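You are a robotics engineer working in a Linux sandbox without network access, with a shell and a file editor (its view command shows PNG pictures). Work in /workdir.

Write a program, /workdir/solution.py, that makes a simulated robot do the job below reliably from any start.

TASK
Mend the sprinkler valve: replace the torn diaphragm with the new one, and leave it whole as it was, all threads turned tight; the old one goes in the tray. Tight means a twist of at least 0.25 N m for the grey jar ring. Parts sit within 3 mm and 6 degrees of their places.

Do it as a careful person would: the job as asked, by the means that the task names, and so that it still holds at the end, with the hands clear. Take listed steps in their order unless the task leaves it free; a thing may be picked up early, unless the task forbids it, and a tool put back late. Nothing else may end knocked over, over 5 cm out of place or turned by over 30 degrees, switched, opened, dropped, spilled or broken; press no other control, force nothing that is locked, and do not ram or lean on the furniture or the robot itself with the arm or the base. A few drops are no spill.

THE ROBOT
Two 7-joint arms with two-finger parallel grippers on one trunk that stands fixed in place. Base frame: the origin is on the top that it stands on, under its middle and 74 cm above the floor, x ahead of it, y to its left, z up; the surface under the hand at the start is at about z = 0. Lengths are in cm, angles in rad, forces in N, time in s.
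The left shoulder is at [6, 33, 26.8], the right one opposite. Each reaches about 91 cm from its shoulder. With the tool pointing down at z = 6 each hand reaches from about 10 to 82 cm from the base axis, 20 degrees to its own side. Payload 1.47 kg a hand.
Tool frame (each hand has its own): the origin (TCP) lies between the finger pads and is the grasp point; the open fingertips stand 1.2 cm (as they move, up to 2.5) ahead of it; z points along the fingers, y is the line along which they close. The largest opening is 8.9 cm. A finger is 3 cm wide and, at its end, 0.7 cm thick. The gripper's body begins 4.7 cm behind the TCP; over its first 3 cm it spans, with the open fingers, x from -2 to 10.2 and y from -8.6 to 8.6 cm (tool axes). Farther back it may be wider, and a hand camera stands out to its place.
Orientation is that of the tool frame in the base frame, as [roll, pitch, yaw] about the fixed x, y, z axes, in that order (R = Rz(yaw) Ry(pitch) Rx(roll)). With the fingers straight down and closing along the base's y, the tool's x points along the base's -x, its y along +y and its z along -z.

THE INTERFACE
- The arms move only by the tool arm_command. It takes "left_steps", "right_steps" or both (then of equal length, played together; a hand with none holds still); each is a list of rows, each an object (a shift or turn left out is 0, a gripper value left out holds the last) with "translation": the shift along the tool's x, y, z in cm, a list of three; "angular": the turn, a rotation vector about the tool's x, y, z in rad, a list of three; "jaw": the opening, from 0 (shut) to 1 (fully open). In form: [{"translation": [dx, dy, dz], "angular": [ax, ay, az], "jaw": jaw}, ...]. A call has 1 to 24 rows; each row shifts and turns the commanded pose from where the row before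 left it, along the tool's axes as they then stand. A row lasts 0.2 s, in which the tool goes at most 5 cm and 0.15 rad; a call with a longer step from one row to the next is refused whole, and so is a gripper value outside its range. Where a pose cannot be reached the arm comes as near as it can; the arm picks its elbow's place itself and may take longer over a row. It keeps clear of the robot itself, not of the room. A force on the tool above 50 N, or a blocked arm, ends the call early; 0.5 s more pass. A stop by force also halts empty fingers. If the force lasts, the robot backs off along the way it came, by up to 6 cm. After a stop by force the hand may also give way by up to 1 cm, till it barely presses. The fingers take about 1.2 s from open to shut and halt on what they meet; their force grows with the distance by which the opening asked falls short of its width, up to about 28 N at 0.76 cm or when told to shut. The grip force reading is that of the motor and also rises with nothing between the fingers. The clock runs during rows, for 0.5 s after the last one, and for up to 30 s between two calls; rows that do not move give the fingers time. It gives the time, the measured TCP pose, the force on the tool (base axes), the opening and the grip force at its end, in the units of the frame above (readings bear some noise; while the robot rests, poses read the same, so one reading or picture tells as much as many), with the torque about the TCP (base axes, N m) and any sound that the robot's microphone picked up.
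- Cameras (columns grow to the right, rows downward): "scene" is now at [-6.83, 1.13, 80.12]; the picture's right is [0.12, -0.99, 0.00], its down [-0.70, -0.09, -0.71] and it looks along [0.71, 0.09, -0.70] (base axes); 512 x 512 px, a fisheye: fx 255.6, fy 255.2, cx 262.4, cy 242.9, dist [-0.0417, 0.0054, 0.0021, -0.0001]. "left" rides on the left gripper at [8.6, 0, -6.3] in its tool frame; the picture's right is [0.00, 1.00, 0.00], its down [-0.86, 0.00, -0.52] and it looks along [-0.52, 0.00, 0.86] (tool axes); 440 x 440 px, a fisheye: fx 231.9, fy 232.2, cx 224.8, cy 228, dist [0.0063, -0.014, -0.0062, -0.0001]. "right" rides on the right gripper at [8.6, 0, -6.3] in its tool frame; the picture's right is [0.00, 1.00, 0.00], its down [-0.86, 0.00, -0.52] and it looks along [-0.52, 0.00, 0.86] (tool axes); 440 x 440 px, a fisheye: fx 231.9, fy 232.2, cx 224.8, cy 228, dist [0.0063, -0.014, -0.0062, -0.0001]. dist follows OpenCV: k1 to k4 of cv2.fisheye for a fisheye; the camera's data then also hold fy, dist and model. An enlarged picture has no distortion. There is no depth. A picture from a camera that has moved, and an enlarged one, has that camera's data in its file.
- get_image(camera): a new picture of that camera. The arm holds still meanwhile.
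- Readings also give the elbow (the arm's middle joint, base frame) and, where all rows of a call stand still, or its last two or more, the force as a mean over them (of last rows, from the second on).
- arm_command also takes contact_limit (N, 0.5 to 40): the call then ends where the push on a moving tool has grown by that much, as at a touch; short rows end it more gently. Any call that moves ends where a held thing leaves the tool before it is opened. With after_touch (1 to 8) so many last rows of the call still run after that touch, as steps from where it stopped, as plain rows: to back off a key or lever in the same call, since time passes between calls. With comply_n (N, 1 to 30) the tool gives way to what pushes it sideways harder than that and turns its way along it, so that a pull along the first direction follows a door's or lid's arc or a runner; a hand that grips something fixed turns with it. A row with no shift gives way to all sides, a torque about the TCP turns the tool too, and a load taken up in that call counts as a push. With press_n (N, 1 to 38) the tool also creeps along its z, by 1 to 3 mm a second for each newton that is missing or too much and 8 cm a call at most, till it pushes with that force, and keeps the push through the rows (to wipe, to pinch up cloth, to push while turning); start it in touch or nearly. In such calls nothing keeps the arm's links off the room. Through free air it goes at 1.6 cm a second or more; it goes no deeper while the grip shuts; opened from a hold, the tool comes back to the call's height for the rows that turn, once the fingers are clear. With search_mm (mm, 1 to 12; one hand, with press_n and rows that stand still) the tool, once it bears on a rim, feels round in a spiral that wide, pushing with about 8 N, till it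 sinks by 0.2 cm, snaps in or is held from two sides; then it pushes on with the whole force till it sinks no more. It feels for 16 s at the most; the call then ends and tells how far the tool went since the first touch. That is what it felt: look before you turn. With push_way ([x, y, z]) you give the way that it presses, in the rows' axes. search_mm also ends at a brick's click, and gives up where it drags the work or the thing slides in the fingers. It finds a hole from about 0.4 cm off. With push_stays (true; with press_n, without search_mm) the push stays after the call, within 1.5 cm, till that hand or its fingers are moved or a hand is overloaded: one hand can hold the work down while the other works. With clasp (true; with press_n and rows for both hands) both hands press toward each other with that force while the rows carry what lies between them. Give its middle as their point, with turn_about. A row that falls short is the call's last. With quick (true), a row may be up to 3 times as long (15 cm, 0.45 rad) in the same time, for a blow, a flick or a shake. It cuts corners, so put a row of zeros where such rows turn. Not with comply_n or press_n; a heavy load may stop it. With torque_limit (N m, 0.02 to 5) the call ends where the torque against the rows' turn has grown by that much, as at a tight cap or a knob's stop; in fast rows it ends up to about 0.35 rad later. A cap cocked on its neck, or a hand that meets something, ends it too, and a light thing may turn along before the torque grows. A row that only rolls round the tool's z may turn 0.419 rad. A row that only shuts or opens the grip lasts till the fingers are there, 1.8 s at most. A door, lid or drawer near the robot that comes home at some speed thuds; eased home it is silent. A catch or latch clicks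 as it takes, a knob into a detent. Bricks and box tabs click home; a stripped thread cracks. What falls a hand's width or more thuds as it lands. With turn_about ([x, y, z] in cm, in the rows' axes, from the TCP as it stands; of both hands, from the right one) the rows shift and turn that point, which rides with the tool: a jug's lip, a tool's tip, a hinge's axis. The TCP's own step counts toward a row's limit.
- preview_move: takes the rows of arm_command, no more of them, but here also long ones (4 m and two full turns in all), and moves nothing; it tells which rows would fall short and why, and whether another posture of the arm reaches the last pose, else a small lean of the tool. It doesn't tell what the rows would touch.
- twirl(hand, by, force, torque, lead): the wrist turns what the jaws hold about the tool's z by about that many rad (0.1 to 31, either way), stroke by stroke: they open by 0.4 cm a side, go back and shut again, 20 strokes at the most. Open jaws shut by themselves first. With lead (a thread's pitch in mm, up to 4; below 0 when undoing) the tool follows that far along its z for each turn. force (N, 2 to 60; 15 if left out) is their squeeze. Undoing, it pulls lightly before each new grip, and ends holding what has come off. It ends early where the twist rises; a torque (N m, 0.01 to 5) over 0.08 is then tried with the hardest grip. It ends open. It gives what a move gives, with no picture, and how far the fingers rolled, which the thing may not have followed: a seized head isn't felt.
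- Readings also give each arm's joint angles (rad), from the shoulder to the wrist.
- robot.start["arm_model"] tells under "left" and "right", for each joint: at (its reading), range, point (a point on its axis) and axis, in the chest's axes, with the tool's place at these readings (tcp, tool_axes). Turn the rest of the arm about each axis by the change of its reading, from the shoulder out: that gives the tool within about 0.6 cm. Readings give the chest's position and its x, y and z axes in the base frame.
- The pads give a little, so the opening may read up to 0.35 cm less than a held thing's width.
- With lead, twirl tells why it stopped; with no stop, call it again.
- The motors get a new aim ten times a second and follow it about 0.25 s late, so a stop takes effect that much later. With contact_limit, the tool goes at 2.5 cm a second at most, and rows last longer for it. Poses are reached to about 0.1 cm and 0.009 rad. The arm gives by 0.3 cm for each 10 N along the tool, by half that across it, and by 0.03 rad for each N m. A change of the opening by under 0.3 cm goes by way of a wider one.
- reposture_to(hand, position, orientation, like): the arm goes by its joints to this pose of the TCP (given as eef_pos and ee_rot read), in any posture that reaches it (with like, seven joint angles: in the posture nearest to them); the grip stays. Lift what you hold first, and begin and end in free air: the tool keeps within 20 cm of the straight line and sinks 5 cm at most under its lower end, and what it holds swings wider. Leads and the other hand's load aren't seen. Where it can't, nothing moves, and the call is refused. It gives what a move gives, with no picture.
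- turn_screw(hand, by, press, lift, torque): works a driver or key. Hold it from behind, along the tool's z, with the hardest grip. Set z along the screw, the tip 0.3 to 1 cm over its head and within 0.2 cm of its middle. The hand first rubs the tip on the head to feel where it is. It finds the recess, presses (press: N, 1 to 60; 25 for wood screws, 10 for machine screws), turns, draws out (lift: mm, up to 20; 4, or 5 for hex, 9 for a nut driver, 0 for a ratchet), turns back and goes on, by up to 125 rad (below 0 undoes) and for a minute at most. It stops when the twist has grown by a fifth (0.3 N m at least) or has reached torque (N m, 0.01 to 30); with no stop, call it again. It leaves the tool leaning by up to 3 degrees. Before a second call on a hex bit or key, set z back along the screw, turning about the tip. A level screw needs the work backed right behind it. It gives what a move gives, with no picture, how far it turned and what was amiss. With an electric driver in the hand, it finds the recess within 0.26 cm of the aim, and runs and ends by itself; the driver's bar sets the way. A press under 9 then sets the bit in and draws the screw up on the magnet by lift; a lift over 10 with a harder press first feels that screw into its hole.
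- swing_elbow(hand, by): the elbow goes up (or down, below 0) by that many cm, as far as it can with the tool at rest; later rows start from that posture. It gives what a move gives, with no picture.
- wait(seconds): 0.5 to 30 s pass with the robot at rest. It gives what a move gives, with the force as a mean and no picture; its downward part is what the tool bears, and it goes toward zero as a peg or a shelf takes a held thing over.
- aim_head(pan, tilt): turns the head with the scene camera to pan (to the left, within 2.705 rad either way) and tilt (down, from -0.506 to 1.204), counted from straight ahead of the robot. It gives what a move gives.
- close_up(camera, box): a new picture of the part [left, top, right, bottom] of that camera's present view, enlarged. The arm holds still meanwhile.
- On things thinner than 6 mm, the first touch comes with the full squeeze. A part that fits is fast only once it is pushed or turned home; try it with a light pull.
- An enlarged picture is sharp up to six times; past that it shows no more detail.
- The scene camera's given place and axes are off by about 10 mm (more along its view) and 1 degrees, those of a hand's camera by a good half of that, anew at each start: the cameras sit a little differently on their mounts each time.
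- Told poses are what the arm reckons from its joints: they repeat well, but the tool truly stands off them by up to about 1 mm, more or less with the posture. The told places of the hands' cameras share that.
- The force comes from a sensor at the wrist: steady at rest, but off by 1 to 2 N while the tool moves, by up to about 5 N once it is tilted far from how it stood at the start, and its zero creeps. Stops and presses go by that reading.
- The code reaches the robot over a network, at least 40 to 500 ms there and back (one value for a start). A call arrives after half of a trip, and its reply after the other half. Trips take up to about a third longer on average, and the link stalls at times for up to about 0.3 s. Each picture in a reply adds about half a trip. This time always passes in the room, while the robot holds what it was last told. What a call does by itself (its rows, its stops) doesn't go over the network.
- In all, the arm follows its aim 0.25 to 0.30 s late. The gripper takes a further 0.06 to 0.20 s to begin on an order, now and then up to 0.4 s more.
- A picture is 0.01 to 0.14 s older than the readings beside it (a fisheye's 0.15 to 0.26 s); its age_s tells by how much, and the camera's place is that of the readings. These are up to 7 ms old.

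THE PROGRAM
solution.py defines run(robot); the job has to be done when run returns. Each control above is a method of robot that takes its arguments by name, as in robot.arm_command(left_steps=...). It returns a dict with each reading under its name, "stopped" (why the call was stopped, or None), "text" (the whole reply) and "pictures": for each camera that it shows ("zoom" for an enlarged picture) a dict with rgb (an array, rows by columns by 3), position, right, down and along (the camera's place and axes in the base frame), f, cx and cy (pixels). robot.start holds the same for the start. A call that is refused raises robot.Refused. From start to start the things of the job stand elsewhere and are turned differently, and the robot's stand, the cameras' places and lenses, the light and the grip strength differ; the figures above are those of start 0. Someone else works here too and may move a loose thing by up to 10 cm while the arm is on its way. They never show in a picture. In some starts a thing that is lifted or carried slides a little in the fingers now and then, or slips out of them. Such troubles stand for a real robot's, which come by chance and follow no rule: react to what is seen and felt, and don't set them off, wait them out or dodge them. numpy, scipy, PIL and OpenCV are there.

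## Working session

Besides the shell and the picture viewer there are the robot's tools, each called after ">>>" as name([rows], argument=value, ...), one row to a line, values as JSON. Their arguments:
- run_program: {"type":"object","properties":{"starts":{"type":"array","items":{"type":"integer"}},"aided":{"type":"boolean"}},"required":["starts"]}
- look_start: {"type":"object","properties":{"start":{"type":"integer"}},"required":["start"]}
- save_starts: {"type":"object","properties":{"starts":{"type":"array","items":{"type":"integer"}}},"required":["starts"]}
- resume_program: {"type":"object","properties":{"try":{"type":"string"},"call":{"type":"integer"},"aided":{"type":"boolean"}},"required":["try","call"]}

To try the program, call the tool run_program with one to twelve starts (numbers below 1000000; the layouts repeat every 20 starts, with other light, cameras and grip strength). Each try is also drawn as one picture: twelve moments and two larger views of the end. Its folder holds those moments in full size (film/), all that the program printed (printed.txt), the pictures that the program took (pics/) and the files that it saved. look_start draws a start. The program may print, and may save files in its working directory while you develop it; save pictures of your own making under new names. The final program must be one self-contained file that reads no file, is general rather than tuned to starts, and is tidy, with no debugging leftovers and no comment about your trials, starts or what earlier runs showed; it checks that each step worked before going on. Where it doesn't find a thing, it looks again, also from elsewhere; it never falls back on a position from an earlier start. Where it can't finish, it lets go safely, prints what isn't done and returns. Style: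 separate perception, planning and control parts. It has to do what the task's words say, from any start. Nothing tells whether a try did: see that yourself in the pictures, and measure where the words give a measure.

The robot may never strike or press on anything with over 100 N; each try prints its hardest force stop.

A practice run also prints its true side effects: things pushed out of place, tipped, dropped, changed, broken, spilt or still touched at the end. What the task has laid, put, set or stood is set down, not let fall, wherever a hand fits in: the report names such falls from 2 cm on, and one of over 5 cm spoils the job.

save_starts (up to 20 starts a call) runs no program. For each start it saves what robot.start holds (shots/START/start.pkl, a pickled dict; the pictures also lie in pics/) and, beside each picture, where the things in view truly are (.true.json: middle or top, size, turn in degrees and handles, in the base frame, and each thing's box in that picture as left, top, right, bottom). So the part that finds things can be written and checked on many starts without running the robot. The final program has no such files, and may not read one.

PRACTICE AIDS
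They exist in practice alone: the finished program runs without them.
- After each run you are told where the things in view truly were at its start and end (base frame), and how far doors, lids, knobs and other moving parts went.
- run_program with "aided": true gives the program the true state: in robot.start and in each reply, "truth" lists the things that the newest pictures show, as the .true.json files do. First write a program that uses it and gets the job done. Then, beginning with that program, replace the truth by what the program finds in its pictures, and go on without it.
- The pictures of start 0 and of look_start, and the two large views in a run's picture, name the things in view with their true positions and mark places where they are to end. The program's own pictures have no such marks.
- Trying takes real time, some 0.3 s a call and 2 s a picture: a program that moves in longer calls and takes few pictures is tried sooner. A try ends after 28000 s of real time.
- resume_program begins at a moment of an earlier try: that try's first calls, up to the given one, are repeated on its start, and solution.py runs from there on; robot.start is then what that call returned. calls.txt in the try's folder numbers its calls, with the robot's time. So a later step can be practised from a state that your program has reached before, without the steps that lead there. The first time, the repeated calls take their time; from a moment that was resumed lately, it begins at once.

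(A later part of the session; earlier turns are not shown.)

```bash
cd /workdir && cat src/a_models.py src/b_perception.py
```

```text
"""Replaces the torn diaphragm of a jar-top sprinkler valve.

The ring is unscrewed; ring, bonnet and spring are put on the mat; the torn diaphragm goes into
the tray; the new one, the spring, the bonnet and the ring go back in, and the ring is tightened.
Lengths are in cm and angles in rad. A pose is a 4 x 4 matrix, in the base frame unless noted.
"""
from collections import Counter, namedtuple
from functools import partial

import cv2
import numpy as np
from scipy import ndimage
from scipy.optimize import least_squares
from scipy.spatial.transform import Rotation


class Trouble(Exception):
    """A step did not work out."""


# ======================================================================================
# Geometry
# ======================================================================================

def frame(position=(0, 0, 0), axes=np.eye(3)):
    pose = np.eye(4)
    pose[:3, :3], pose[:3, 3] = axes, position
    return pose


def turn(x=0.0, y=0.0, z=0.0):
    """The rotation that has the given rotation vector."""
    return cv2.Rodrigues(np.array([x, y, z], float))[0]


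def angle_between(a, b):
    return np.arctan2(np.linalg.norm(np.cross(a, b)), np.dot(a, b))


def tipping(a, b):
    """The least rotation that takes the direction a to the direction b."""
    pivot = np.cross(a, b)
    return turn(*pivot / max(np.linalg.norm(pivot), 1e-9) * angle_between(a, b))


def inverse(pose):
    return frame(-pose[:3, :3].T @ pose[:3, 3], pose[:3, :3].T)


def transform(pose, points):
    return np.asarray(points) @ pose[:3, :3].T + pose[:3, 3]


def shifted(pose, x=0.0, y=0.0, z=0.0):
    return frame(pose[:3, 3] + [x, y, z], pose[:3, :3])


def at_height(pose, z):
    return shifted(pose, z=z - pose[2, 3])


def wrap(angle):
    return (angle + np.pi) % (2 * np.pi) - np.pi


def downward(heading, tilt=0.0):
    """Tool axes with the fingers pointing down and the camera on the side of `heading`; a tilt raises the camera."""
    return turn(z=heading) @ np.diag([1.0, -1.0, -1.0]) @ turn(y=tilt)


def heading_of(pose):
    return np.arctan2(pose[0, 1], -pose[1, 1])


def is_tilted(tool):
    return abs(tool[2, 0]) > 0.3


def lean_of(pose):
    """The angle between a pose's z axis and the upright."""
    return np.arccos(np.clip(pose[2, 2], -1, 1))


def apart(a, b):
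    """The level distance between two poses."""
    return np.hypot(*(a[:2, 3] - b[:2, 3]))


def middle_of(shape, pose):
    return transform(pose, [0, 0, shape.height / 2])


def bottom_of(shape, pose):
    return transform(pose, shape.hull)[:, 2].min()


def are_alike(shape, a, b, distance):
    """Whether two poses put a shape at the same place, within a distance, and point it the same way."""
    return np.linalg.norm(middle_of(shape, a) - middle_of(shape, b)) < distance and angle_between(a[:3, 2], b[:3, 2]) < 0.25


def resting(shape, axes, point):
    """The pose of a shape that has the given axes and lies on a surface, with its middle over a point of it."""
    pose = frame(axes=axes)
    return shifted(pose, *(point - np.r_[middle_of(shape, pose)[:2], bottom_of(shape, pose)]))


def lattice(*axes):
    return np.stack(np.meshgrid(*axes, indexing='ij'), -1)


# ======================================================================================
# Models of the parts and of the hand
# ======================================================================================

class Lathe:
    """A body of revolution about z, given by its (radius, z) profile.

    `rims` are the corners of the profile that show as edges; `walls` are the pieces
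    (radius, z, radius, z) of the profile whose silhouettes show.
    """
    CELL = 0.02
    SPACING = 0.2

    def __init__(self, profile, rims, walls):
        self.profile, self.walls = np.array(profile, float), walls
        self.radius, self.height = self.profile.max(0)
        section = np.zeros((int(self.height / self.CELL) + 12, int(self.radius / self.CELL) + 16), np.uint8)
        corners = np.round(self.profile / self.CELL + 5).astype(np.int32)
        corners[self.profile[:, 0] == 0, 0] = 0
        self.section = cv2.erode(cv2.fillPoly(section, [corners], 1), np.ones((5, 5), np.uint8)) > 0
        self.rims, self.rim_tangents = self.circles(self.profile[rims], self.SPACING)
        self.hull = self.circles(self.profile, 0.5)[0]

    @staticmethod
    def circles(corners, spacing):
        points, tangents = [], []
        for radius, z in corners[corners[:, 0] > 0]:
            a = np.linspace(0, 2 * np.pi, max(24, int(2 * np.pi * radius / spacing)), endpoint=False)
            points.append(np.c_[radius * np.cos(a), radius * np.sin(a), 0 * a + z])
            tangents.append(np.c_[-np.sin(a), np.cos(a), 0 * a])
        return np.vstack(points), np.vstack(tangents)

    def contains(self, points):
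        row = np.clip(points[..., 2] / self.CELL + 5.5, 0, self.section.shape[0] - 1)
        column = np.minimum(np.hypot(points[..., 0], points[..., 1]) / self.CELL + 5.5, self.section.shape[1] - 1)
        return self.section[row.astype(int), column.astype(int)]

    def edges(self, eye):
        """Points and tangents of the lines that can show as edges from `eye`."""
        points, tangents = [self.rims], [self.rim_tangents]
        for r0, z0, r1, z1 in self.walls:
            slope = (r1 - r0) / (z1 - z0)
            cosine = (r0 + slope * (eye[2] - z0)) / max(np.hypot(eye[0], eye[1]), 1e-6)
            if abs(cosine) > 0.8:
                continue
            z = np.arange(z0 + self.SPACING / 2, z1, self.SPACING)
            radius = r0 + slope * (z - z0)
            for a in np.arctan2(eye[1], eye[0]) + np.arccos(cosine) * np.array([1, -1]):
                points.append(np.c_[radius * np.cos(a), radius * np.sin(a), z])
                tangents.append(np.tile([slope * np.cos(a), slope * np.sin(a), 1], (len(z), 1)))
        return np.vstack(points), np.vstack(tangents)


class Coil:
    """A right-handed coil spring with closed ends, standing on z = 0."""

    def __init__(self, radius, wire, height, turns):
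        self.wire, self.radius, self.height = wire, radius + wire, height
        t = np.linspace(0, turns, 25 * turns)
        end, closed = 1.12 * wire, 3.75 * wire
        z = np.interp(t, [0, 1, turns - 1, turns], [end, closed, height - closed, height - end])
        self.line = np.c_[radius * np.cos(2 * np.pi * t), radius * np.sin(2 * np.pi * t), z]
        self.tangents = np.gradient(self.line, axis=0)
        self.tangents /= np.linalg.norm(self.tangents, axis=1, keepdims=True)
        self.profile = np.array([[self.radius, 0], [self.radius, height]])
        self.hull = Lathe.circles(self.profile, 0.5)[0]

    def contains(self, points):
        return np.zeros(points.shape[:-1], bool)

    def edges(self, eye):
        across = np.cross(self.tangents, eye - self.line)
        across *= self.wire / np.linalg.norm(across, axis=1, keepdims=True)
        points = np.vstack([self.line + across, self.line - across])
        rays = (eye - points) / np.linalg.norm(eye - points, axis=1, keepdims=True)
        offsets = self.line - points[:, None]
        ahead = np.einsum('ijk,ik->ij', offsets, rays)
        behind_wire = (ahead > 0.25) & ((offsets ** 2).sum(2) - ahead ** 2 < (1.5 * self.wire) ** 2)
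        seen = ~behind_wire.any(1)
        return points[seen], np.vstack([self.tangents, self.tangents])[seen]


class Plate:
    """The top of a box that stands on z = 0."""

    def __init__(self, length, width, height):
        corners = np.array([[-1, -1], [1, -1], [1, 1], [-1, 1], [-1, -1]]) * [length / 2, width / 2]
        sides = [np.linspace(a, b, int(np.hypot(*(b - a)) / 0.4))[2:-2] for a, b in zip(corners, corners[1:])]
        self.points = np.pad(np.vstack(sides), ((0, 0), (0, 1)), constant_values=height)
        self.tangents = np.pad(np.vstack([np.gradient(side, axis=0) for side in sides]), ((0, 0), (0, 1)))

    def contains(self, points):
        return np.zeros(points.shape[:-1], bool)

    def edges(self, eye):
        return self.points, self.tangents


class Stack:
    """Shapes on a common axis, each with the height of its foot."""

    def __init__(self, layers):
        self.layers = layers
        self.height = max(foot + shape.height for shape, foot in layers)

    def contains(self, points):
        return np.any([shape.contains(points - [0, 0, foot]) for shape, foot in self.layers], axis=0)

    def edges(self, eye):
        found = [(shape.edges(eye - [0, 0, foot]), foot) for shape, foot in self.layers if isinstance(shape, Lathe)]
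        return np.vstack([e[0] + [0, 0, foot] for e, foot in found]), np.vstack([e[1] for e, _ in found])


class Fingers:
    """The hand at a given opening, in the tool frame."""

    def __init__(self, gap):
        self.gap = gap
        self.tip = np.interp(gap, [0, 2.5, 5.8, 7.5, 8.9], [2.45, 2.4, 2.0, 1.65, 1.2])

    def contains(self, points):
        out, back = np.abs(points[..., 1]) - self.gap / 2, self.tip - points[..., 2]
        thickness = np.where(back > 1, 1.6 + np.clip(1.8 * (back - 3.5), 0, 3.6), 0.85)
        return (np.abs(points[..., 0]) < 1.56) & (out > -0.06) & (out < thickness) & (back > -0.1)

    def underside(self):
        """Points on the fingers, their links, the palm, the camera and the wrist."""
        half, flare = self.gap / 2, np.linspace(0, 2.1, 6)
        pieces = [lattice(np.linspace(-1.5, 1.5, 5), [half, half + 0.7], [self.tip]),
                  lattice(np.linspace(-1.5, 1.5, 5), [half + 1.2], [self.tip - 1]),
                  *[np.c_[0 * flare + x, half + 1.3 + 1.8 * flare, self.tip - 3.8 - flare] for x in (-0.8, 0.8)],
                  lattice([-2.2, 0, 2.2], np.linspace(0, 5.2, 5), [-4.7]),
                  lattice(np.linspace(6, 10.4, 4), [0, 2.2], [-4.7]),
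                  lattice([-5.8, -4], [0, 2], [-7.5]),
                  lattice([-5.5, 0, 5.5], [0, 5.5], [-13, -21, -29])]
        side = np.vstack([piece.reshape(-1, 3) for piece in pieces])
        return np.vstack([side, side * [1, -1, 1]])


RING_SHAPE = Lathe([(2.55, 0), (2.85, 0), (2.85, 1.85), (2.715, 2), (1.93, 2), (1.875, 1.93), (1.82, 1.76),
                    (2.55, 1.76)], rims=[0, 3, 4, 5, 6], walls=[(2.92, 0.1, 2.92, 1.8)])
BONNET_SHAPE = Lathe([(0, 2.6), (1.4, 2.6), (1.55, 0), (2.05, 0), (2.05, 0.64), (2.42, 0.64), (2.42, 1), (1.81, 1.03),
                      (1.655, 2.8), (1.4, 3.05), (1.2, 3.05), (1.2, 5.5), (1.05, 5.7), (0, 5.7)],
                     rims=[2, 3, 5, 6, 7, 8, 11, 12], walls=[(1.81, 1.03, 1.655, 2.8), (1.2, 4.1, 1.2, 5.5)])
SPRING_SHAPE = Coil(radius=0.758, wire=0.08, height=2.2, turns=6)
DIAPHRAGM_SHAPE = Lathe([(0, 0), (1.1, 0), (1.1, 0.88), (2.06, 0.9), (2.06, 1.15), (1.85, 1.15), (1.78, 1.3),
                         (1.7, 1.15), (1.37, 1.15), (1.37, 1.4), (0.6, 1.4), (0.6, 3.07), (0.455, 3.2), (0, 3.2)],
                        rims=[1, 3, 4, 9, 10, 11, 12], walls=[(0.6, 1.4, 0.6, 3.07), (1.1, 0, 1.1, 0.88)])
BODY_SHAPE = Lathe([(0, 0), (1.5, 0), (1.5, 6), (2.4, 6.9), (2.4, 8.9), (2.36, 8.96), (2.215, 8.96), (2.14, 8.8),
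                    (2.14, 8.03), (1.75, 8.03), (1.75, 6.5), (0, 6.5)],
                   rims=[5, 6, 7, 8], walls=[(2.4, 7.5, 2.4, 8.8)])

# seat: height of the foot in the valve; entry: how much higher it first meets its guide;
# grip: height of the TCP over the foot; width: the opening that holds it; squeeze: the opening asked for;
# belt: between which heights it is taken, at its widest, when it has toppled;
# rests: the leans at which it can lie on a table.
Part = namedtuple('Part', 'name shape seat entry grip width squeeze belt rests')
RING = Part('jar ring', RING_SHAPE, 8.45, 1.1, 2.5, 5.8, 0.0, (0.5, 1.4), (0, np.pi / 2, np.pi))
BONNET = Part('bonnet', BONNET_SHAPE, 8.35, 0.65, 5.55, 2.44, 0.0, (0.8, 0.85), (0, 1.83, np.pi))
SPRING = Part('spring', SPRING_SHAPE, 8.5, 1.8, 3.1, 1.68, 1.3, (0.35, 1.85), (0, np.pi / 2))
TORN = Part('torn diaphragm', DIAPHRAGM_SHAPE, 7.1, 1.0, 4.45, 1.2, 0.0, (1.0, 1.05), (0, 0.75, 2.22))
NEW = TORN._replace(name='new diaphragm')

RING_HOME = 7.7             # height of the ring's foot when it is screwed down
PITCH = 0.25
BOARD = (26.0, 8.6, 1.6)    # length, width and height of the valve's board
PIPES = (25.0, 4.8, 6.6)    # the room that the pipes take up on it
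TRAY = (11.0, 9.0, 2.4)
TRAY_FLOOR = 0.4

MAX_GAP = 8.9
TILTS = (-0.53, 0.96)       # how far the hand may tilt at the table, with its camera down and up
SLIDE = 2.2                 # how far a held part may slide along the fingers
WRIST = 25.0                # how far behind the TCP the wrist lies
SHOULDERS = {'left': np.array([6.0, 33.0]), 'right': np.array([6.0, -33.0])}
MAST = [(-1.0, (9.0, 9.0, 5.0)), (1.7, (11.4, 5.0, 11.0)), (-1.0, (6.0, 5.4, 45.0))]    # boxes: middle x and size
NOMINAL_MOUNT = frame([8.6, 0, -6.3], turn(y=-0.5439) @ turn(z=np.pi / 2))


# ======================================================================================
# Perception
# ======================================================================================

EDGE_CONTRAST = 0.04    # the gradient of log colour at which an edge counts half
PROPPED = 0.3           # a typical lean of a part that has come to lie on an edge
SEEN = {RING: 0.53, BONNET: 0.53, SPRING: 0.47, TORN: 0.45, NEW: 0.45}     # the least support for a sighting

Sighting = namedtuple('Sighting', 'pose support')


def camera_pose(picture):
    return frame(picture['position'], np.c_[picture['right'], picture['down'], picture['along']])


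def direction_bins(normals, count):
    return np.round(np.arctan2(normals[:, 1], normals[:, 0]) * count / np.pi).astype(int) % count


class View:
    """An enlarged (pinhole) picture with its camera's pose and, for a hand camera, the hand's."""

    def __init__(self, picture, camera, tool=None, gap=MAX_GAP):
        self.rgb, self.f = picture['rgb'], picture['f']
        self.centre = np.array([picture['cx'], picture['cy']])
        self.camera, self.tool = camera, tool
        self.screens = [] if tool is None else [(Fingers(gap), tool)]
        colour = cv2.GaussianBlur(np.log(self.rgb.astype(np.float32) + 14), (0, 0), 1.1)
        grey = colour.mean(2, keepdims=True)
        colour = grey + 2.5 * (colour - grey)
        self.gradients = [cv2.Sobel(colour, cv2.CV_32F, dx, 1 - dx, scale=1 / 8) for dx in (1, 0)]
        self.oriented = None

    def reduced(self, factor):
        """The same view with fewer pixels."""
        rgb = cv2.resize(self.rgb, None, fx=factor, fy=factor, interpolation=cv2.INTER_AREA)
        cx, cy = (self.centre + 0.5) * factor - 0.5
        view = View({'rgb': rgb, 'f': self.f * factor, 'cx': cx, 'cy': cy}, self.camera)
        view.screens = self.screens
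        return view

    def project(self, points, camera=None):
        local = transform(inverse(self.camera if camera is None else camera), points)
        return self.centre + self.f * local[..., :2] / np.maximum(local[..., 2:], 1e-3)

    def shows(self, pixels):
        return ((pixels > 4) & (pixels < np.array(self.rgb.shape[1::-1]) - 5)).all(-1)
< truncated lines 338-378 >
...).astype(np.float32)
        gx, gy = (cv2.remap(g, probes, None, cv2.INTER_LINEAR) for g in self.gradients)
        strength = self.edge_strength(gx, gy, normals[:, 0, None, None], normals[:, 1, None, None])
        before, here, after = strength[:, :-2], strength[:, 1:-1], strength[:, 2:]
        weight = ((here >= before) & (here > after)) * here / (here + EDGE_CONTRAST)
        best = np.arange(len(pixels)), (weight * np.exp(-0.5 * (steps[1:-1] / reach) ** 2)).argmax(1)
        bend = np.minimum(before[best] - 2 * here[best] + after[best], -1e-9)
        return steps[1:-1][best[1]] + 0.5 * np.clip(0.5 * (before[best] - after[best]) / bend, -0.5, 0.5), weight[best]

    def support(self, shape, pose, screens=()):
        """The share of a placed shape's visible edges that the picture bears out; all directions count alike."""
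        _, pixels, normals = self.outline(shape, pose, screens)
        if len(pixels) < 20:
            return 0.0
        offsets, weights = self.nearest_edges(pixels, normals, 1.0)
        found = np.minimum(1, weights / 0.3) * (np.abs(offsets) < 1.2)
        bins = direction_bins(normals, 4)
        return float(np.mean(np.bincount(bins, found, 4) / np.maximum(8, np.bincount(bins, minlength=4))))

    def best_shift(self, pixels, normals, reach):
        """The shift of an outline, within `reach` pixels, that covers the most edges; and how well."""
        margin = 200
        if self.oriented is None:
            self.oriented = []
            for a in np.arange(8, dtype=np.float32) * np.float32(np.pi / 8):
                strength = self.edge_strength(*self.gradients, np.cos(a), np.sin(a))
                strength = cv2.dilate(strength / (strength + EDGE_CONTRAST), np.ones((3, 3), np.uint8))
                self.oriented.append(np.pad(strength, margin))
        reach = 2 * int(min(reach, margin) / 2)
        votes = np.zeros((reach + 1, reach + 1), np.float32)
        for (u, v), k in zip(np.round(pixels).astype(int) + margin, direction_bins(normals, 8)):
            votes += self.oriented[k][v - reach:v + reach + 1:2, u - reach:u + reach + 1:2]
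        row, column = np.unravel_index(votes.argmax(), votes.shape)
        return 2 * np.array([column, row]) - reach, votes.max() / max(len(pixels), 40)

    def colours(self, points):
        """Masks of mat, wood, red and blue at a grid of points, and of those that are in the picture."""
        pixels = self.project(points).astype(np.float32)
        rgb = cv2.remap(cv2.GaussianBlur(self.rgb, (0, 0), 0.8), pixels, None, cv2.INTER_LINEAR)
        red, green, blue = np.moveaxis(np.log(rgb.astype(np.float32) + 6), -1, 0)
        shown = self.shows(pixels)
        over_red, over_blue = green - red, green - blue
        greenish = shown & (np.minimum(over_red, over_blue) > 0.07)
        tint = [np.median(c[greenish]) if greenish.sum() > 50 else 0.2 for c in (over_red, over_blue)]
        redder, bluer = tint[0] - over_red, tint[1] - over_blue
        return {'shown': shown,
                'mat': shown & (redder < 0.55 * tint[0]) & (bluer < 0.65 * tint[1]),
                'wood': shown & (redder > 0.2) & (redder < 0.6) & (bluer < 0.02),
                'red': shown & (redder > 0.42) & (bluer > 0.02),
                'blue': shown & (bluer > 0.45) & (redder < 0.1)}


def fit_edges(shape, views, place, spread, values=None, reaches=(5, 3, 2, 1.5), screens=()):
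    """Adjusts some values till a shape's edges lie on those of the views.

    place(values, view) gives the poses of the camera and of the shape; `spread` is how far
    each value is expected to be from zero.
    """
    values = np.zeros(len(spread)) if values is None else values
    for reach in reaches:
        matches = []
        for view in views:
            camera, pose = place(values, view)
            points, pixels, normals = view.outline(shape, pose, screens, camera)
            if len(points):
                offsets, weights = view.nearest_edges(pixels, normals, reach)
                matches.append((view, points, pixels + offsets[:, None] * normals, weights[:, None] * normals))

        def misfit(trial):
            errors = [trial / spread * 0.25]
            for view, points, targets, normals in matches:
                camera, pose = place(trial, view)
                errors.append(((view.project(transform(pose, points), camera) - targets) * normals).sum(1))
            return np.concatenate(errors)

        values = least_squares(misfit, values, x_scale=spread, loss='cauchy', f_scale=reach / 4, max_nfev=12).x
    return values


def slide_onto(view, shape, pose, reach, screens=()):
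    """A pose moved level by up to `reach` to where its outline covers the most edges; and how well."""
    points, pixels, normals = view.outline(shape, pose, screens)
    if len(points) < 20:
        return pose, 0.0
    middle = transform(pose, points.mean(0))
    shift, votes = view.best_shift(pixels, normals, reach * view.scale(middle))
    ray = view.camera[:3, :3] @ np.r_[(view.project(middle) + shift - view.centre) / view.f, 1]
    eye = view.camera[:3, 3]
    return shifted(pose, *(eye + ray * (middle[2] - eye[2]) / ray[2] - middle)), votes


LEVEL = np.array([0.5, 0.5, 1e-4, 1e-5, 1e-5, 1.0])     # spreads for a thing that stands on a known surface
FREE = np.array([0.5, 0.5, 0.5, 0.15, 0.15, 1.0])


def refine(views, shape, pose, spread=LEVEL, screens=(), reaches=(5, 3, 2, 1.5), axes=np.eye(3)):
    """The pose near the given one that fits the views best.

    `spread` is how far it may shift along the three `axes`, tip about its own x and y, and spin about its own z.
    """
    spin = 1.0 if isinstance(shape, (Coil, Plate)) else 0.0

    def moved(values):
        return frame(pose[:3, 3] + axes @ values[:3], pose[:3, :3] @ turn(*values[3:5]) @ turn(z=spin * values[5]))

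    found = moved(fit_edges(shape, views, lambda values, view: (view.camera, moved(values)),
                            np.array(spread, float), None, reaches, screens))
    return Sighting(found, np.mean([view.support(shape, found, screens) for view in views]))


def locate(view, shape, guesses, reach, spread=LEVEL, screens=(), spins=8):
    """Looks for a shape within `reach` of any of the guessed poses."""
    if isinstance(shape, Coil):
        guesses = [guess @ frame(axes=turn(z=a)) for guess in guesses for a in np.arange(spins) * 2 * np.pi / spins]
    tries = sorted((slide_onto(view, shape, guess, reach, screens) for guess in guesses), key=lambda t: -t[1])
    sightings = []
    for pose, _ in tries[:3]:
        pose = slide_onto(view, shape, pose, 0.4, screens)[0]
        sightings.append(refine([view], shape, pose, spread, screens))
    return max(sightings, key=lambda sighting: sighting.support)


def locate_tumbled(view, part, point, reach, screens):
    """Looks within `reach` of a point on a surface for a part; gives a sighting for each way it can lie."""
    shape = part.shape
    coarse = view.reduced(min(1.0, 45 / (np.hypot(shape.radius, shape.height / 2) * view.scale(point))))
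    for lean in (PROPPED, *part.rests):
        guesses = [resting(shape, turn(z=yaw) @ turn(y=lean), point)
                   for yaw in np.arange(0, 2 * np.pi, 0.26 / max(np.sin(lean), 0.04))]
        spread = [0.5, 0.5, 1e-4, 0.15 * np.sin(lean) + 1e-5, 0.15 if lean == PROPPED else 1e-5, 1.0]
        rough = locate(coarse, shape, guesses, reach, spread, screens, spins=2).pose
        yield locate(view, shape, [rough], 0.4, FREE, screens)


def best_placed(view, shape, poses, screens):
    """That of some poses whose outline covers the most edges."""
    return max(poses, key=lambda pose: view.best_shift(*view.outline(shape, pose, screens)[1:], 2)[1])


def triangulate(first, second, shape, pose, screens):
    """Takes a pose seen in one view along its line of sight to where a second view bears it out, and fits both."""
    ray = middle_of(shape, pose) - first.camera[:3, 3]
    slides = [shifted(pose, *ray / np.linalg.norm(ray) * depth) for depth in np.arange(-2.5, 2.5, 0.1)]
    return refine([first, second], shape, best_placed(second, shape, slides, screens), FREE, screens, (8, 5, 3, 2, 1.5))


def grounded(view, shape, pose, floor):
    """A sighted pose slid along the line of sight onto a surface, where it is close to lying on that."""
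    ray = middle_of(shape, pose) - view.camera[:3, 3]
    drop = floor - bottom_of(shape, pose)
    if abs(drop) > 0.45:
        return pose
    pose = shifted(pose, *ray * drop / ray[2])
    return frame([*middle_of(shape, pose)[:2], floor]) if lean_of(pose) < 0.1 else pose


def track_held(view, shape, expected, screens):
    """Finds a held shape, which may have slid along the fingers or been pushed askew."""
    axes = view.tool[:3, :3]
    slides = [shifted(expected, *axes[:, 2] * depth) for depth in np.arange(-1.0, SLIDE, 0.05)]
    slid = refine([view], shape, best_placed(view, shape, slides, screens), [1e-4, 0.1, 0.5, 1e-5, 1e-5, 1], screens, axes=axes)
    middle = frame([0, 0, shape.height / 2])
    tipped = [slid.pose @ middle @ frame(axes=turn(*slid.pose[:3, :3].T @ axes[:, 1] * a)) @ inverse(middle)
              for a in (0, -0.15, 0.15, -0.3, 0.3)]
    askew = locate(view, shape, tipped, 1.0, FREE, screens, spins=1)
    return askew if askew.support > slid.support + 0.05 else slid


class Calibration:
    """Finds a hand camera's mount and the valve's axis together, from views of the valve."""
    SPREAD = np.array([0.7, 0.7, 0.7, 0.012, 0.012, 0.012, 2.0, 2.0])

    def __init__(self, shape, guess):
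        self.shape, self.guess = shape, guess
        self.values = np.zeros(8)
        self.views, self.anchors = [], []

    def mount(self, values=None):
        values = self.values if values is None else values
        return NOMINAL_MOUNT @ frame(values[:3], turn(*values[3:6]))

    def valve(self, values=None):
        return shifted(self.guess, *(self.values if values is None else values)[6:])

    def place(self, values, view):
        return view.tool @ self.mount(values), self.valve(values)

    def add(self, view, reach):
        """Takes in a view in which the valve may be up to `reach` off its expected place."""
        view.camera = self.place(self.values, view)[0]
        tries = [slide_onto(view, self.shape, shifted(self.valve(), z=z), reach) for z in (-1, 0, 1)]
        pose = slide_onto(view, self.shape, max(tries, key=lambda t: t[1])[0], 0.5)[0]
        pose = refine([view], self.shape, pose, [0.5, 0.5, 1, 0.02, 0.02, 1], reaches=(6, 4, 3, 2)).pose
        if view.support(self.shape, pose) < 0.4:
            return False
        points = view.outline(self.shape, pose)[0][::10]
        self.views.append(view)
        self.anchors.append((points, view.project(transform(pose, points))))

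        def misfit(values):
            errors = [values / self.SPREAD]
            for seen, (local, pixels) in zip(self.views, self.anchors):
                camera, valve = self.place(values, seen)
                errors.append(0.3 * (seen.project(transform(valve, local), camera) - pixels).ravel())
            return np.concatenate(errors)

        self.values = least_squares(misfit, self.values, x_scale=self.SPREAD).x
        return True

    def finish(self):
        """Fits all views at once and gives the support of each."""
        self.values = fit_edges(self.shape, self.views, self.place, self.SPREAD, self.values, (4, 3, 2, 1.5))
        for view in self.views:
            view.camera = self.place(self.values, view)[0]
        return [view.support(self.shape, self.valve()) for view in self.views]


def inside_box(points, pose, size, margin=0.0):
    """Which points lie over a level rectangle."""
    local = np.abs((points[..., :2] - pose[:2, 3]) @ pose[:2, :2])
    return (local[..., 0] < size[0] / 2 + margin) & (local[..., 1] < size[1] / 2 + margin)


def find_rectangle(points, filled, edged, size):
    """The pose of the rectangle that best fits a top-down grid of evidence, and a score up to 1.

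    `filled` is 1 where the thing's colour shows, -1 where it doesn't and 0 where that is unknown;
    `edged` is the same for the colour that is wanted just inside the rectangle's border.
    """
    cell = points[1, 0, 0] - points[0, 0, 0]
    half = int((np.hypot(*size[:2]) / 2 + 1.5) / cell)
    patch = lattice(*[np.arange(-half, half + 1) * cell] * 2)

    def best_at(angle):
        pose = frame(axes=turn(z=angle))
        core, body, around = (inside_box(patch, pose, size, m).astype(np.float32) for m in (-1.2, 0, 1.2))
        layers = [(filled, body), (edged, body - core), (-filled, around - body)]
        scores = sum(cv2.filter2D(image.astype(np.float32), -1, kernel / kernel.sum(), borderType=cv2.BORDER_CONSTANT)
                     for image, kernel in layers) / 3
        peak = np.unravel_index(scores.argmax(), scores.shape)
        return float(scores[peak]), angle, points[peak][:2]

    _, angle, _ = max((best_at(a) for a in np.radians(np.arange(0, 180, 6))), key=lambda t: t[0])
    score, angle, middle = max((best_at(angle + a) for a in np.radians(np.arange(-4, 5))), key=lambda t: t[0])
    return Sighting(frame([*middle, 0], turn(z=angle)), score)


def find_board(view, points):
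    colours = view.colours(points + [0, 0, BOARD[2]])
    shown = colours['shown']
    return find_rectangle(points, shown - 2.0 * colours['mat'], 2.0 * colours['wood'] - shown, BOARD)


def find_tray(view, points, hidden=False):
    low, high = view.colours(points), view.colours(points + [0, 0, TRAY[2]])
    red = (2.0 * (low['red'] & high['red']) - (low['shown'] & high['shown'])) * ~np.asarray(hidden)
    return find_rectangle(points, red, red, TRAY)


def patch_around(pose, half, cell):
    """A top-down grid of points on the mat."""
    steps = np.arange(-half, half + cell / 2, cell)
    return lattice(pose[0, 3] + steps, pose[1, 3] + steps, [0.0])[:, :, 0]


def is_recognised(view, part, sighting):
    """Whether a sighting is good enough; a diaphragm that shows its plate and stem must have their colour too."""
    if sighting.support < SEEN[part]:
        return False
    if part not in (NEW, TORN) or transform(inverse(sighting.pose), view.camera[:3, 3])[2] < 3:
        return True
    points = transform(sighting.pose, Lathe.circles(np.array([[1.0, 1.4], [0.3, 3.2], [0.5, 2.3]]), 0.2)[0])
    pixels = view.project(points)[None].astype(np.float32)
    red, _, blue = cv2.remap(view.rgb, pixels, None, cv2.INTER_LINEAR)[0].T + 6.0
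    return np.percentile(blue / red if part is NEW else red / blue, 70) > 1.3


def blobs(points, mask, smallest, largest):
    """The middles of a top-down mask's patches whose areas lie within the given bounds."""
    area = (points[1, 0, 0] - points[0, 0, 0]) ** 2
    labels, count = ndimage.label(mask, np.ones((3, 3)))
    patches = (points[labels == k] for k in range(1, count + 1))
    return [frame(patch.mean(0)) for patch in patches if smallest <= len(patch) * area <= largest]
```

```bash
cd /workdir && sed -n 40,95p src/b_perception.py; cat src/c_planning.py
```

```text
        return view

    def project(self, points, camera=None):
        local = transform(inverse(self.camera if camera is None else camera), points)
        return self.centre + self.f * local[..., :2] / np.maximum(local[..., 2:], 1e-3)

    def shows(self, pixels):
        return ((pixels > 4) & (pixels < np.array(self.rgb.shape[1::-1]) - 5)).all(-1)

    def scale(self, point):
        """Pixels per cm at a point."""
        return self.f / transform(inverse(self.camera), point)[2]

    def outline(self, shape, pose, screens=(), camera=None):
        """The visible edge points of a placed shape, with their pixels and normals."""
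        camera = self.camera if camera is None else camera
        eye = camera[:3, 3]
        points, tangents = shape.edges(transform(inverse(pose), eye))
        placed = transform(pose, points)
        pixels = self.project(placed, camera)
        rays = (eye - placed) / np.linalg.norm(eye - placed, axis=1, keepdims=True)
        steps = np.r_[np.arange(0.06, 1, 0.08), np.arange(1, 8, 0.15)]
        path = placed[:, None] + rays[:, None] * steps[:, None]
        seen = self.shows(pixels)
        for screen, where in [(shape, pose), *screens, *self.screens]:
            seen &= ~screen.contains(transform(inverse(where), path)).any(1)
        along = self.project(transform(pose, points + 0.01 * tangents), camera) - pixels
        along /= np.linalg.norm(along, axis=1, keepdims=True) + 1e-9
        return points[seen], pixels[seen], np.c_[-along[:, 1], along[:, 0]][seen]

    def screened(self, points, screens=()):
        """Which points the fingers, or what they hold, hide."""
        rays = points - self.camera[:3, 3]
        rays = rays / np.linalg.norm(rays, axis=-1, keepdims=True)
        hidden = np.zeros(points.shape[:-1], bool)
        for distance in np.arange(6, 16, 0.25):
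            for screen, where in [*screens, *self.screens]:
                hidden |= screen.contains(transform(inverse(where), self.camera[:3, 3] + distance * rays))
        return ndimage.binary_dilation(hidden, iterations=3)

    @staticmethod
    def edge_strength(gx, gy, nx, ny):
        across = np.linalg.norm(gx * nx + gy * ny, axis=-1)
        return np.maximum(0, across - np.linalg.norm(gy * nx - gx * ny, axis=-1))

    def nearest_edges(self, pixels, normals, reach):
        """For each pixel, how far along its normal the likeliest edge lies, and that edge's weight."""
        steps = np.arange(-np.ceil(1.5 * reach) - 1, np.ceil(1.5 * reach) + 1.1, 0.5)
        probes = (pixels[:, None] + steps[:, None] * normals[:, None]).astype(np.float32)
        gx, gy = (cv2.remap(g, probes, None, cv2.INTER_LINEAR) for g in self.gradients)
        strength = self.edge_strength(gx, gy, normals[:, 0, None, None], normals[:, 1, None, None])
        before, here, after = strength[:, :-2], strength[:, 1:-1], strength[:, 2:]
        weight = ((here >= before) & (here > after)) * here / (here + EDGE_CONTRAST)
        best = np.arange(len(pixels)), (weight * np.exp(-0.5 * (steps[1:-1] / reach) ** 2)).argmax(1)
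        bend = np.minimum(before[best] - 2 * here[best] + after[best], -1e-9)
        return steps[1:-1][best[1]] + 0.5 * np.clip(0.5 * (before[best] - after[best]) / bend, -0.5, 0.5), weight[best]
# ======================================================================================
# Planning
# ======================================================================================

PLAY = 1.6          # how much wider than a part the fingers open
LAST_FALL = 1.2     # how far a part that is stood up may drop from tilted fingers


class Obstacles:
    """Distances to what stands on the table, from a grid of heights."""

    def __init__(self, table, heights):
        self.table, self.heights = table, heights
        self.levels = np.unique(heights[heights > 0])
        self.distances = np.stack([cv2.distanceTransform((heights < level).astype(np.uint8), cv2.DIST_L2, 5)
                                   for level in self.levels], -1) * table.CELL - table.CELL / 2

    def room(self, points):
        """The distance from each point to the nearest obstacle."""
        above = np.maximum(0, points[..., 2:] - self.levels)
        return np.hypot(np.maximum(0, self.distances[self.table.cells(points)]), above).min(-1)

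    def hide(self, points, eye):
        """Which points on the mat lie under or behind an obstacle for a camera at `eye`."""
        hidden = np.zeros(points.shape[:-1], bool)
        for z in np.arange(0.1, min(self.levels[-1], eye[2]), 0.5):
            hidden |= self.heights[self.table.cells(points + (eye - points) * z / eye[2])] > z
        return hidden


class Table:
    """What is known of the table: the valve's board, the tray, the loose parts and other things."""
    CELL = 0.5
    POINTS = lattice(np.arange(-4, 66, CELL), np.arange(-48, 48, CELL), [0.0])[:, :, 0]
    CLUTTER_HEIGHT = 4.5
    CARD_SLOPE, CARD_HEIGHT = 2.1, 28.0

    def __init__(self):
        self.board = self.tray = None
        self.inside = [TORN, SPRING, BONNET, RING]
        self.ring_foot = RING_HOME
        self.loose = {}     # the poses of parts that lie about
        self.lost = {}      # the last known places of parts that have to be looked for
        self.clutter = np.zeros(self.POINTS.shape[:2])
        self.bare = np.zeros(self.POINTS.shape[:2], bool)

    def cells(self, points):
        index = np.round((points[..., :2] - self.POINTS[0, 0, :2]) / self.CELL).astype(int)
        return tuple(np.clip(index[..., k], 0, self.POINTS.shape[k] - 1) for k in (0, 1))

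    def distance_from(self, xy):
        return np.linalg.norm(self.POINTS[..., :2] - xy, axis=-1)

    def foot_of(self, part):
        """The height of a part's foot while it is in the valve."""
        return self.ring_foot if part is RING else part.seat

    def stack(self, without=None):
        """The valve's body with the parts that are in it."""
        return Stack([(BODY_SHAPE, 0)] + [(part.shape, self.foot_of(part)) for part in self.inside if part is not without])

    def put_inside(self, part):
        self.lost.pop(part, None)
        self.inside.append(part)
        if part is RING:
            self.ring_foot = RING.seat

    def put_loose(self, part, pose):
        self.lost.pop(part, None)
        self.loose[part] = pose

    def place_of(self, part):
        if part not in self.loose:
            raise Trouble(f'the {part.name} is not at hand')
        return self.loose[part]

    def lose(self, part, last_seen):
        self.loose.pop(part, None)
        self.inside = [other for other in self.inside if other is not part]
        self.lost[part] = frame([*last_seen[:2, 3], 0])

    def in_tray(self, point):
        return self.tray is not None and bool(inside_box(point, self.tray, TRAY))

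    def on_valve(self, pose):
        return apart(pose, self.board) < 5 and pose[2, 3] > 5

    def is_taken(self, point):
        """Whether a known loose part lies at a point."""
        return any(np.linalg.norm(middle_of(part.shape, pose) - point) < 1.5 for part, pose in self.loose.items())

    def floor(self, point):
        """The height of the level surface under a point."""
        return BOARD[2] if inside_box(point, self.board, BOARD) else TRAY_FLOOR * self.in_tray(point)

    def obstacles(self, without=None, clutter=True):
        heights = self.clutter * clutter

        def put(mask, height):
            heights[mask] = np.maximum(heights[mask], height)

        for x, size in MAST:
            put(inside_box(self.POINTS, frame([x, 0, 0]), size), size[2])
        for shoulder in SHOULDERS.values():
            put(self.distance_from(shoulder) < 9, 32)
        put(inside_box(self.POINTS, self.board, BOARD), BOARD[2])
        put(inside_box(self.POINTS, self.board, PIPES), PIPES[2])
        from_valve = self.distance_from(self.board[:2, 3])
        for shape, foot in self.stack(without).layers:
            for radius, z in shape.profile:
                put(from_valve < radius, foot + z)
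        if self.tray is not None:
            put(inside_box(self.POINTS, self.tray, TRAY, 0.4) & ~inside_box(self.POINTS, self.tray, TRAY, -0.7), TRAY[2])
        for part, pose in self.loose.items():
            if part is not without:
                hull = transform(pose, part.shape.hull)
                corners = cv2.convexHull(np.stack(self.cells(hull)[::-1], 1).astype(np.int32))
                put(cv2.fillConvexPoly(np.zeros(heights.shape, np.uint8), corners, 1) > 0, round(hull[:, 2].max(), 1))
        return Obstacles(self, heights)

    def unexplained(self, view, points, colours, margin, clutter=True):
        """Which points on the mat show neither the mat nor something known."""
        known = self.obstacles(clutter=clutter).hide(points, view.camera[:3, 3])
        if self.tray is not None:
            known |= inside_box(points, self.tray, TRAY)
        cell = points[1, 0, 0] - points[0, 0, 0]
        return colours['shown'] & ~colours['mat'] & (ndimage.distance_transform_edt(~known) * cell > margin)

    def hiding_places(self, view, spot):
        """Points near a spot at which a lost part may lie: odd patches of a view, then the board and the tray."""
        points = patch_around(spot, 16, 0.2)
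        odd = self.unexplained(view, points, view.colours(points), 0.5) & ~view.screened(points)
        places = [blob[:3, 3] for blob in blobs(points, ndimage.binary_closing(odd, iterations=2), 0.4, 70)]
        known = list(transform(self.board, lattice([-9, -3, 3, 9], [-4, 4], [BOARD[2]]).reshape(-1, 3)))
        if self.tray is not None:
            known.append(transform(self.tray, [0, 0, TRAY_FLOOR]))
        known = [point for point in known if apart(frame(point), spot) < 14]
        return [point for some in (places, known) for point in sorted(some, key=lambda p: apart(frame(p), spot))[:5]]

    def survey(self, view):
        """Notes the bare mat and takes all else that the head camera shows for an obstacle."""
        colours = view.colours(self.POINTS)
        self.bare = colours['mat']
        robot = (self.POINTS[..., 0] < 15) & (np.abs(self.POINTS[..., 1]) < 6.5)
        for shoulder in SHOULDERS.values():
            robot |= self.distance_from(shoulder) < 14
        other = self.unexplained(view, self.POINTS, colours, 1.3, clutter=False) & ~robot
        other = ndimage.binary_opening(other, np.ones((2, 2)))
        self.clutter = other * self.CLUTTER_HEIGHT
        beyond = self.POINTS[..., 0] > self.board[0, 3] + 2
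        labels, count = ndimage.label(ndimage.binary_opening(other & beyond, np.ones((9, 9))))
        for label in range(1, count + 1):
            self.add_card(labels == label)

    def add_card(self, silhouette):
        """Takes a large silhouette that runs out of the far side of the map for a card leaning back."""
        if not silhouette[-6:].any():
            return
        corners = cv2.convexHull(np.argwhere(silhouette)[:, ::-1].astype(np.int32))
        card = cv2.fillConvexPoly(np.zeros(silhouette.shape, np.uint8), corners, 1) > 0
        heights = np.minimum(self.CARD_HEIGHT, np.ceil(1 + self.CARD_SLOPE * self.CELL * np.cumsum(card, 0))) * card
        self.clutter = np.maximum(self.clutter, ndimage.maximum_filter(heights, (1, 5)))

    def on_card(self, pose):
        return self.clutter[self.cells(pose[:3, 3])] > self.CLUTTER_HEIGHT

    def parking_spots(self, part, side):
        """Bare places for a part, the best first: roomy, near the valve and easy to reach."""
        room = self.obstacles(without=part).room(self.POINTS)
        room = np.minimum(room, ndimage.distance_transform_edt(self.bare) * self.CELL + 1) - part.shape.radius
        reach = self.distance_from(SHOULDERS[side])
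        cost = (0.25 * self.distance_from(self.board[:2, 3]) - np.minimum(room, 5.0)
                + 0.6 * np.maximum(0, 28 - reach) + 0.6 * np.maximum(0, 20 - self.distance_from([0, 0])))
        cost[(room < 1.5) | (self.POINTS[..., 0] < 10)] = np.inf
        while np.isfinite(cost.min()):
            spot = self.POINTS[np.unravel_index(cost.argmin(), cost.shape)]
            cost[self.distance_from(spot[:2]) < 4] = np.inf
            yield frame(spot)


def outward(side, pose):
    """The heading away from an arm's base, at which its wrist is in the middle of its range."""
    x, y = pose[:2, 3] - SHOULDERS[side]
    return np.arctan2(y, x)


def opening_for(part, slanted=False):
    return min(MAX_GAP, (2 * part.shape.radius if slanted else part.width) + PLAY)


def tool_over(place, heading, height):
    return frame(place[:3, 3] + [0, 0, height], downward(heading))


def tool_for(place, heading, shape, grip):
    """The tool pose that stands a held shape on a place, as upright as the hand can tilt it.

    `grip` is the shape's pose in the tool frame.
    """
    slant = np.arctan2(grip[0, 2], -grip[2, 2])
    wanted = turn(z=heading) @ turn(y=slant - np.clip(slant, *TILTS))[:, 2]
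    axes = tipping(downward(heading) @ grip[:3, 2], wanted) @ downward(heading)
    return resting(shape, axes @ grip[:3, :3], place[:3, 3]) @ inverse(grip)


def headings_at(side, place):
    return outward(side, place) + np.linspace(-2.5, 2.5, 21)


def rank_tools(obstacles, side, tools, gap, target, penalties=0.0):
    """The usable tool poses, the best first: the hand has room and its camera sees the target point."""
    hand = np.vstack([Fingers(gap).underside(), Fingers(max(0.0, gap - PLAY)).underside()])

    def cost(tool):
        room = obstacles.room(transform(tool, hand)).min()
        sight = obstacles.room(np.linspace(target, (tool @ NOMINAL_MOUNT)[:3, 3], 12)[2:]).min()
        twist = abs(wrap(heading_of(tool) - outward(side, tool)))
        cramped = is_tilted(tool) and np.hypot(*(transform(tool, [0, 0, -WRIST])[:2] - SHOULDERS[side])) < 24
        if room < 0.2 or twist > 2.6 or cramped:
            return np.inf
        return 0.1 * twist ** 2 + 0.1 * twist - min(room, 2.0) - 0.5 * min(sight, 1.5)

    costs = np.array([cost(tool) for tool in tools]) + penalties
    return [tools[k] for k in np.argsort(costs, kind='stable') if np.isfinite(costs[k])]


def has_toppled(pose):
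    return lean_of(pose) > 0.35


def slanted_grasps(part, pose):
    """Tool poses that pinch a toppled part by its belt so that tilting the hand stands it up, with their costs."""
    shape, lean = part.shape, lean_of(pose)
    yaws = np.arange(0, 2 * np.pi, 0.3) if lean > 3 else [np.arctan2(pose[1, 2], pose[0, 2])]
    z, x, depth = lattice(np.linspace(*part.belt, 6), np.linspace(-1.2, 1.2, 13), np.arange(0.25, 1.2, 0.1)).reshape(-1, 3).T

    def room_below(part_lean, hand_tilt):
        height = resting(shape, turn(y=part_lean), np.zeros(3))[2, 3] + z * np.cos(part_lean)
        return height - depth * np.cos(hand_tilt) - x * np.sin(hand_tilt) - 1.5 * abs(np.sin(hand_tilt))

    for way, tilt in lattice([1, -1], np.linspace(*TILTS, 9)).reshape(-1, 2):
        slant = way * lean + tilt
        last_tilt = np.clip(slant, *TILTS)
        last_lean = abs(slant - last_tilt)
        fall = np.maximum(0, 0.2 - room_below(last_lean, last_tilt))
        hold = np.minimum(depth, 1.5 - np.abs(x))
        costs = 5 * max(0, last_lean - 0.1) + abs(tilt) + 0.3 * abs(last_tilt) + 0.5 * fall - 3 * np.minimum(hold, 0.6)
        costs[(room_below(lean, tilt) < 0.2) | (fall > LAST_FALL)] = np.inf
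        k = costs.argmin()
        for yaw in yaws if np.isfinite(costs[k]) else []:
            axes = downward(yaw + np.pi * (way < 0), tilt)
            pinch = [x[k], 0, Fingers(2 * shape.radius).tip - depth[k]]
            yield frame(transform(pose, [0, 0, z[k]]) - axes @ pinch, axes), costs[k]


def plain_grasps(side, part, pose):
    """Tool poses in line with a part that stands about upright, with their costs; the fingers close level."""
    for heading in headings_at(side, pose):
        axes = tipping([0, 0, 1], pose[:3, 2]) @ downward(heading)
        for aside in (0, -0.6, 0.6, -1.1, 1.1) if abs(axes[2, 1]) < 0.12 else ():
            yield frame(transform(pose, [0, 0, part.grip]), axes) @ frame([aside, 0, 0]), 2.5 * abs(aside)


def rank_grasps(obstacles, side, part, pose):
    grasps = list(slanted_grasps(part, pose) if has_toppled(pose) else plain_grasps(side, part, pose))
    return rank_tools(obstacles, side, [tool for tool, _ in grasps], opening_for(part, has_toppled(pose)),
                      transform(pose, [0, 0, part.shape.height]), [cost for _, cost in grasps])


def straightened(tool):
    return frame(tool[:3, 3], downward(heading_of(tool))) if is_tilted(tool) else tool


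def between(side, start, target, step, swing, twist=None):
    """Poses along a straight move, turning the way that keeps the wrist in its range.

    `twist` is about how far the wrist is turned from its middle at the start, where that is known.
    """
    first = outward(side, start) + (twist or 0.0)
    first += wrap(heading_of(start) - first)
    sweep = outward(side, target) + wrap(heading_of(target) - outward(side, target)) - first
    if abs(wrap(sweep)) < 0.3:
        sweep = wrap(sweep)
    rest = Rotation.from_matrix(start[:3, :3].T @ turn(z=-sweep) @ target[:3, :3]).as_rotvec()
    shift = target[:3, 3] - start[:3, 3]
    count = max(1, int(np.ceil(max(np.linalg.norm(shift) / step, (abs(sweep) + np.linalg.norm(rest)) / swing))))
    return [frame(start[:3, 3] + shift * t, turn(z=sweep * t) @ start[:3, :3] @ turn(*rest * t))
            for t in np.arange(1, count + 1) / count]


def plan_route(obstacles, side, stops, body, height):
    """Waypoints up, across by way of some stops and down, at `height` or as much higher as leaves room for `body`."""
    swept = np.vstack([transform(at_height(pose, 0), body) for a, b in zip(stops, stops[1:])
                       for pose in [a, *between(side, a, b, 1.5, 0.2)]])
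    height = max(height, 6.5 - swept[:, 2].min())
    wanted = min(1.6, obstacles.room(swept + [0, 0, max(height, 40)]).min())
    while obstacles.room(swept + [0, 0, height]).min() < wanted:
        height += 0.5
    return [at_height(stop, height) for stop in stops] + stops[-1:]


def plan_routes(obstacles, side, start, target, body):
    """Routes for `body` (points in the tool frame): a straight one, and near the robot lower and wider ones too."""
    leaving, arriving = [start, straightened(start)], [straightened(target), target]
    low, high = sorted([start[2, 3], target[2, 3]])
    yield plan_route(obstacles, side, leaving + arriving, body, high)
    if min(start[0, 3], target[0, 3]) < 18:
        across = between(side, leaving[1], arriving[0], 5, 0.5)
        detour = [shifted(across[len(across) // 2], x=10)]
        for by_way_of, height in ((detour, high), ([], low), (detour, low)):
            yield plan_route(obstacles, side, leaving + by_way_of + arriving, body, height)
```

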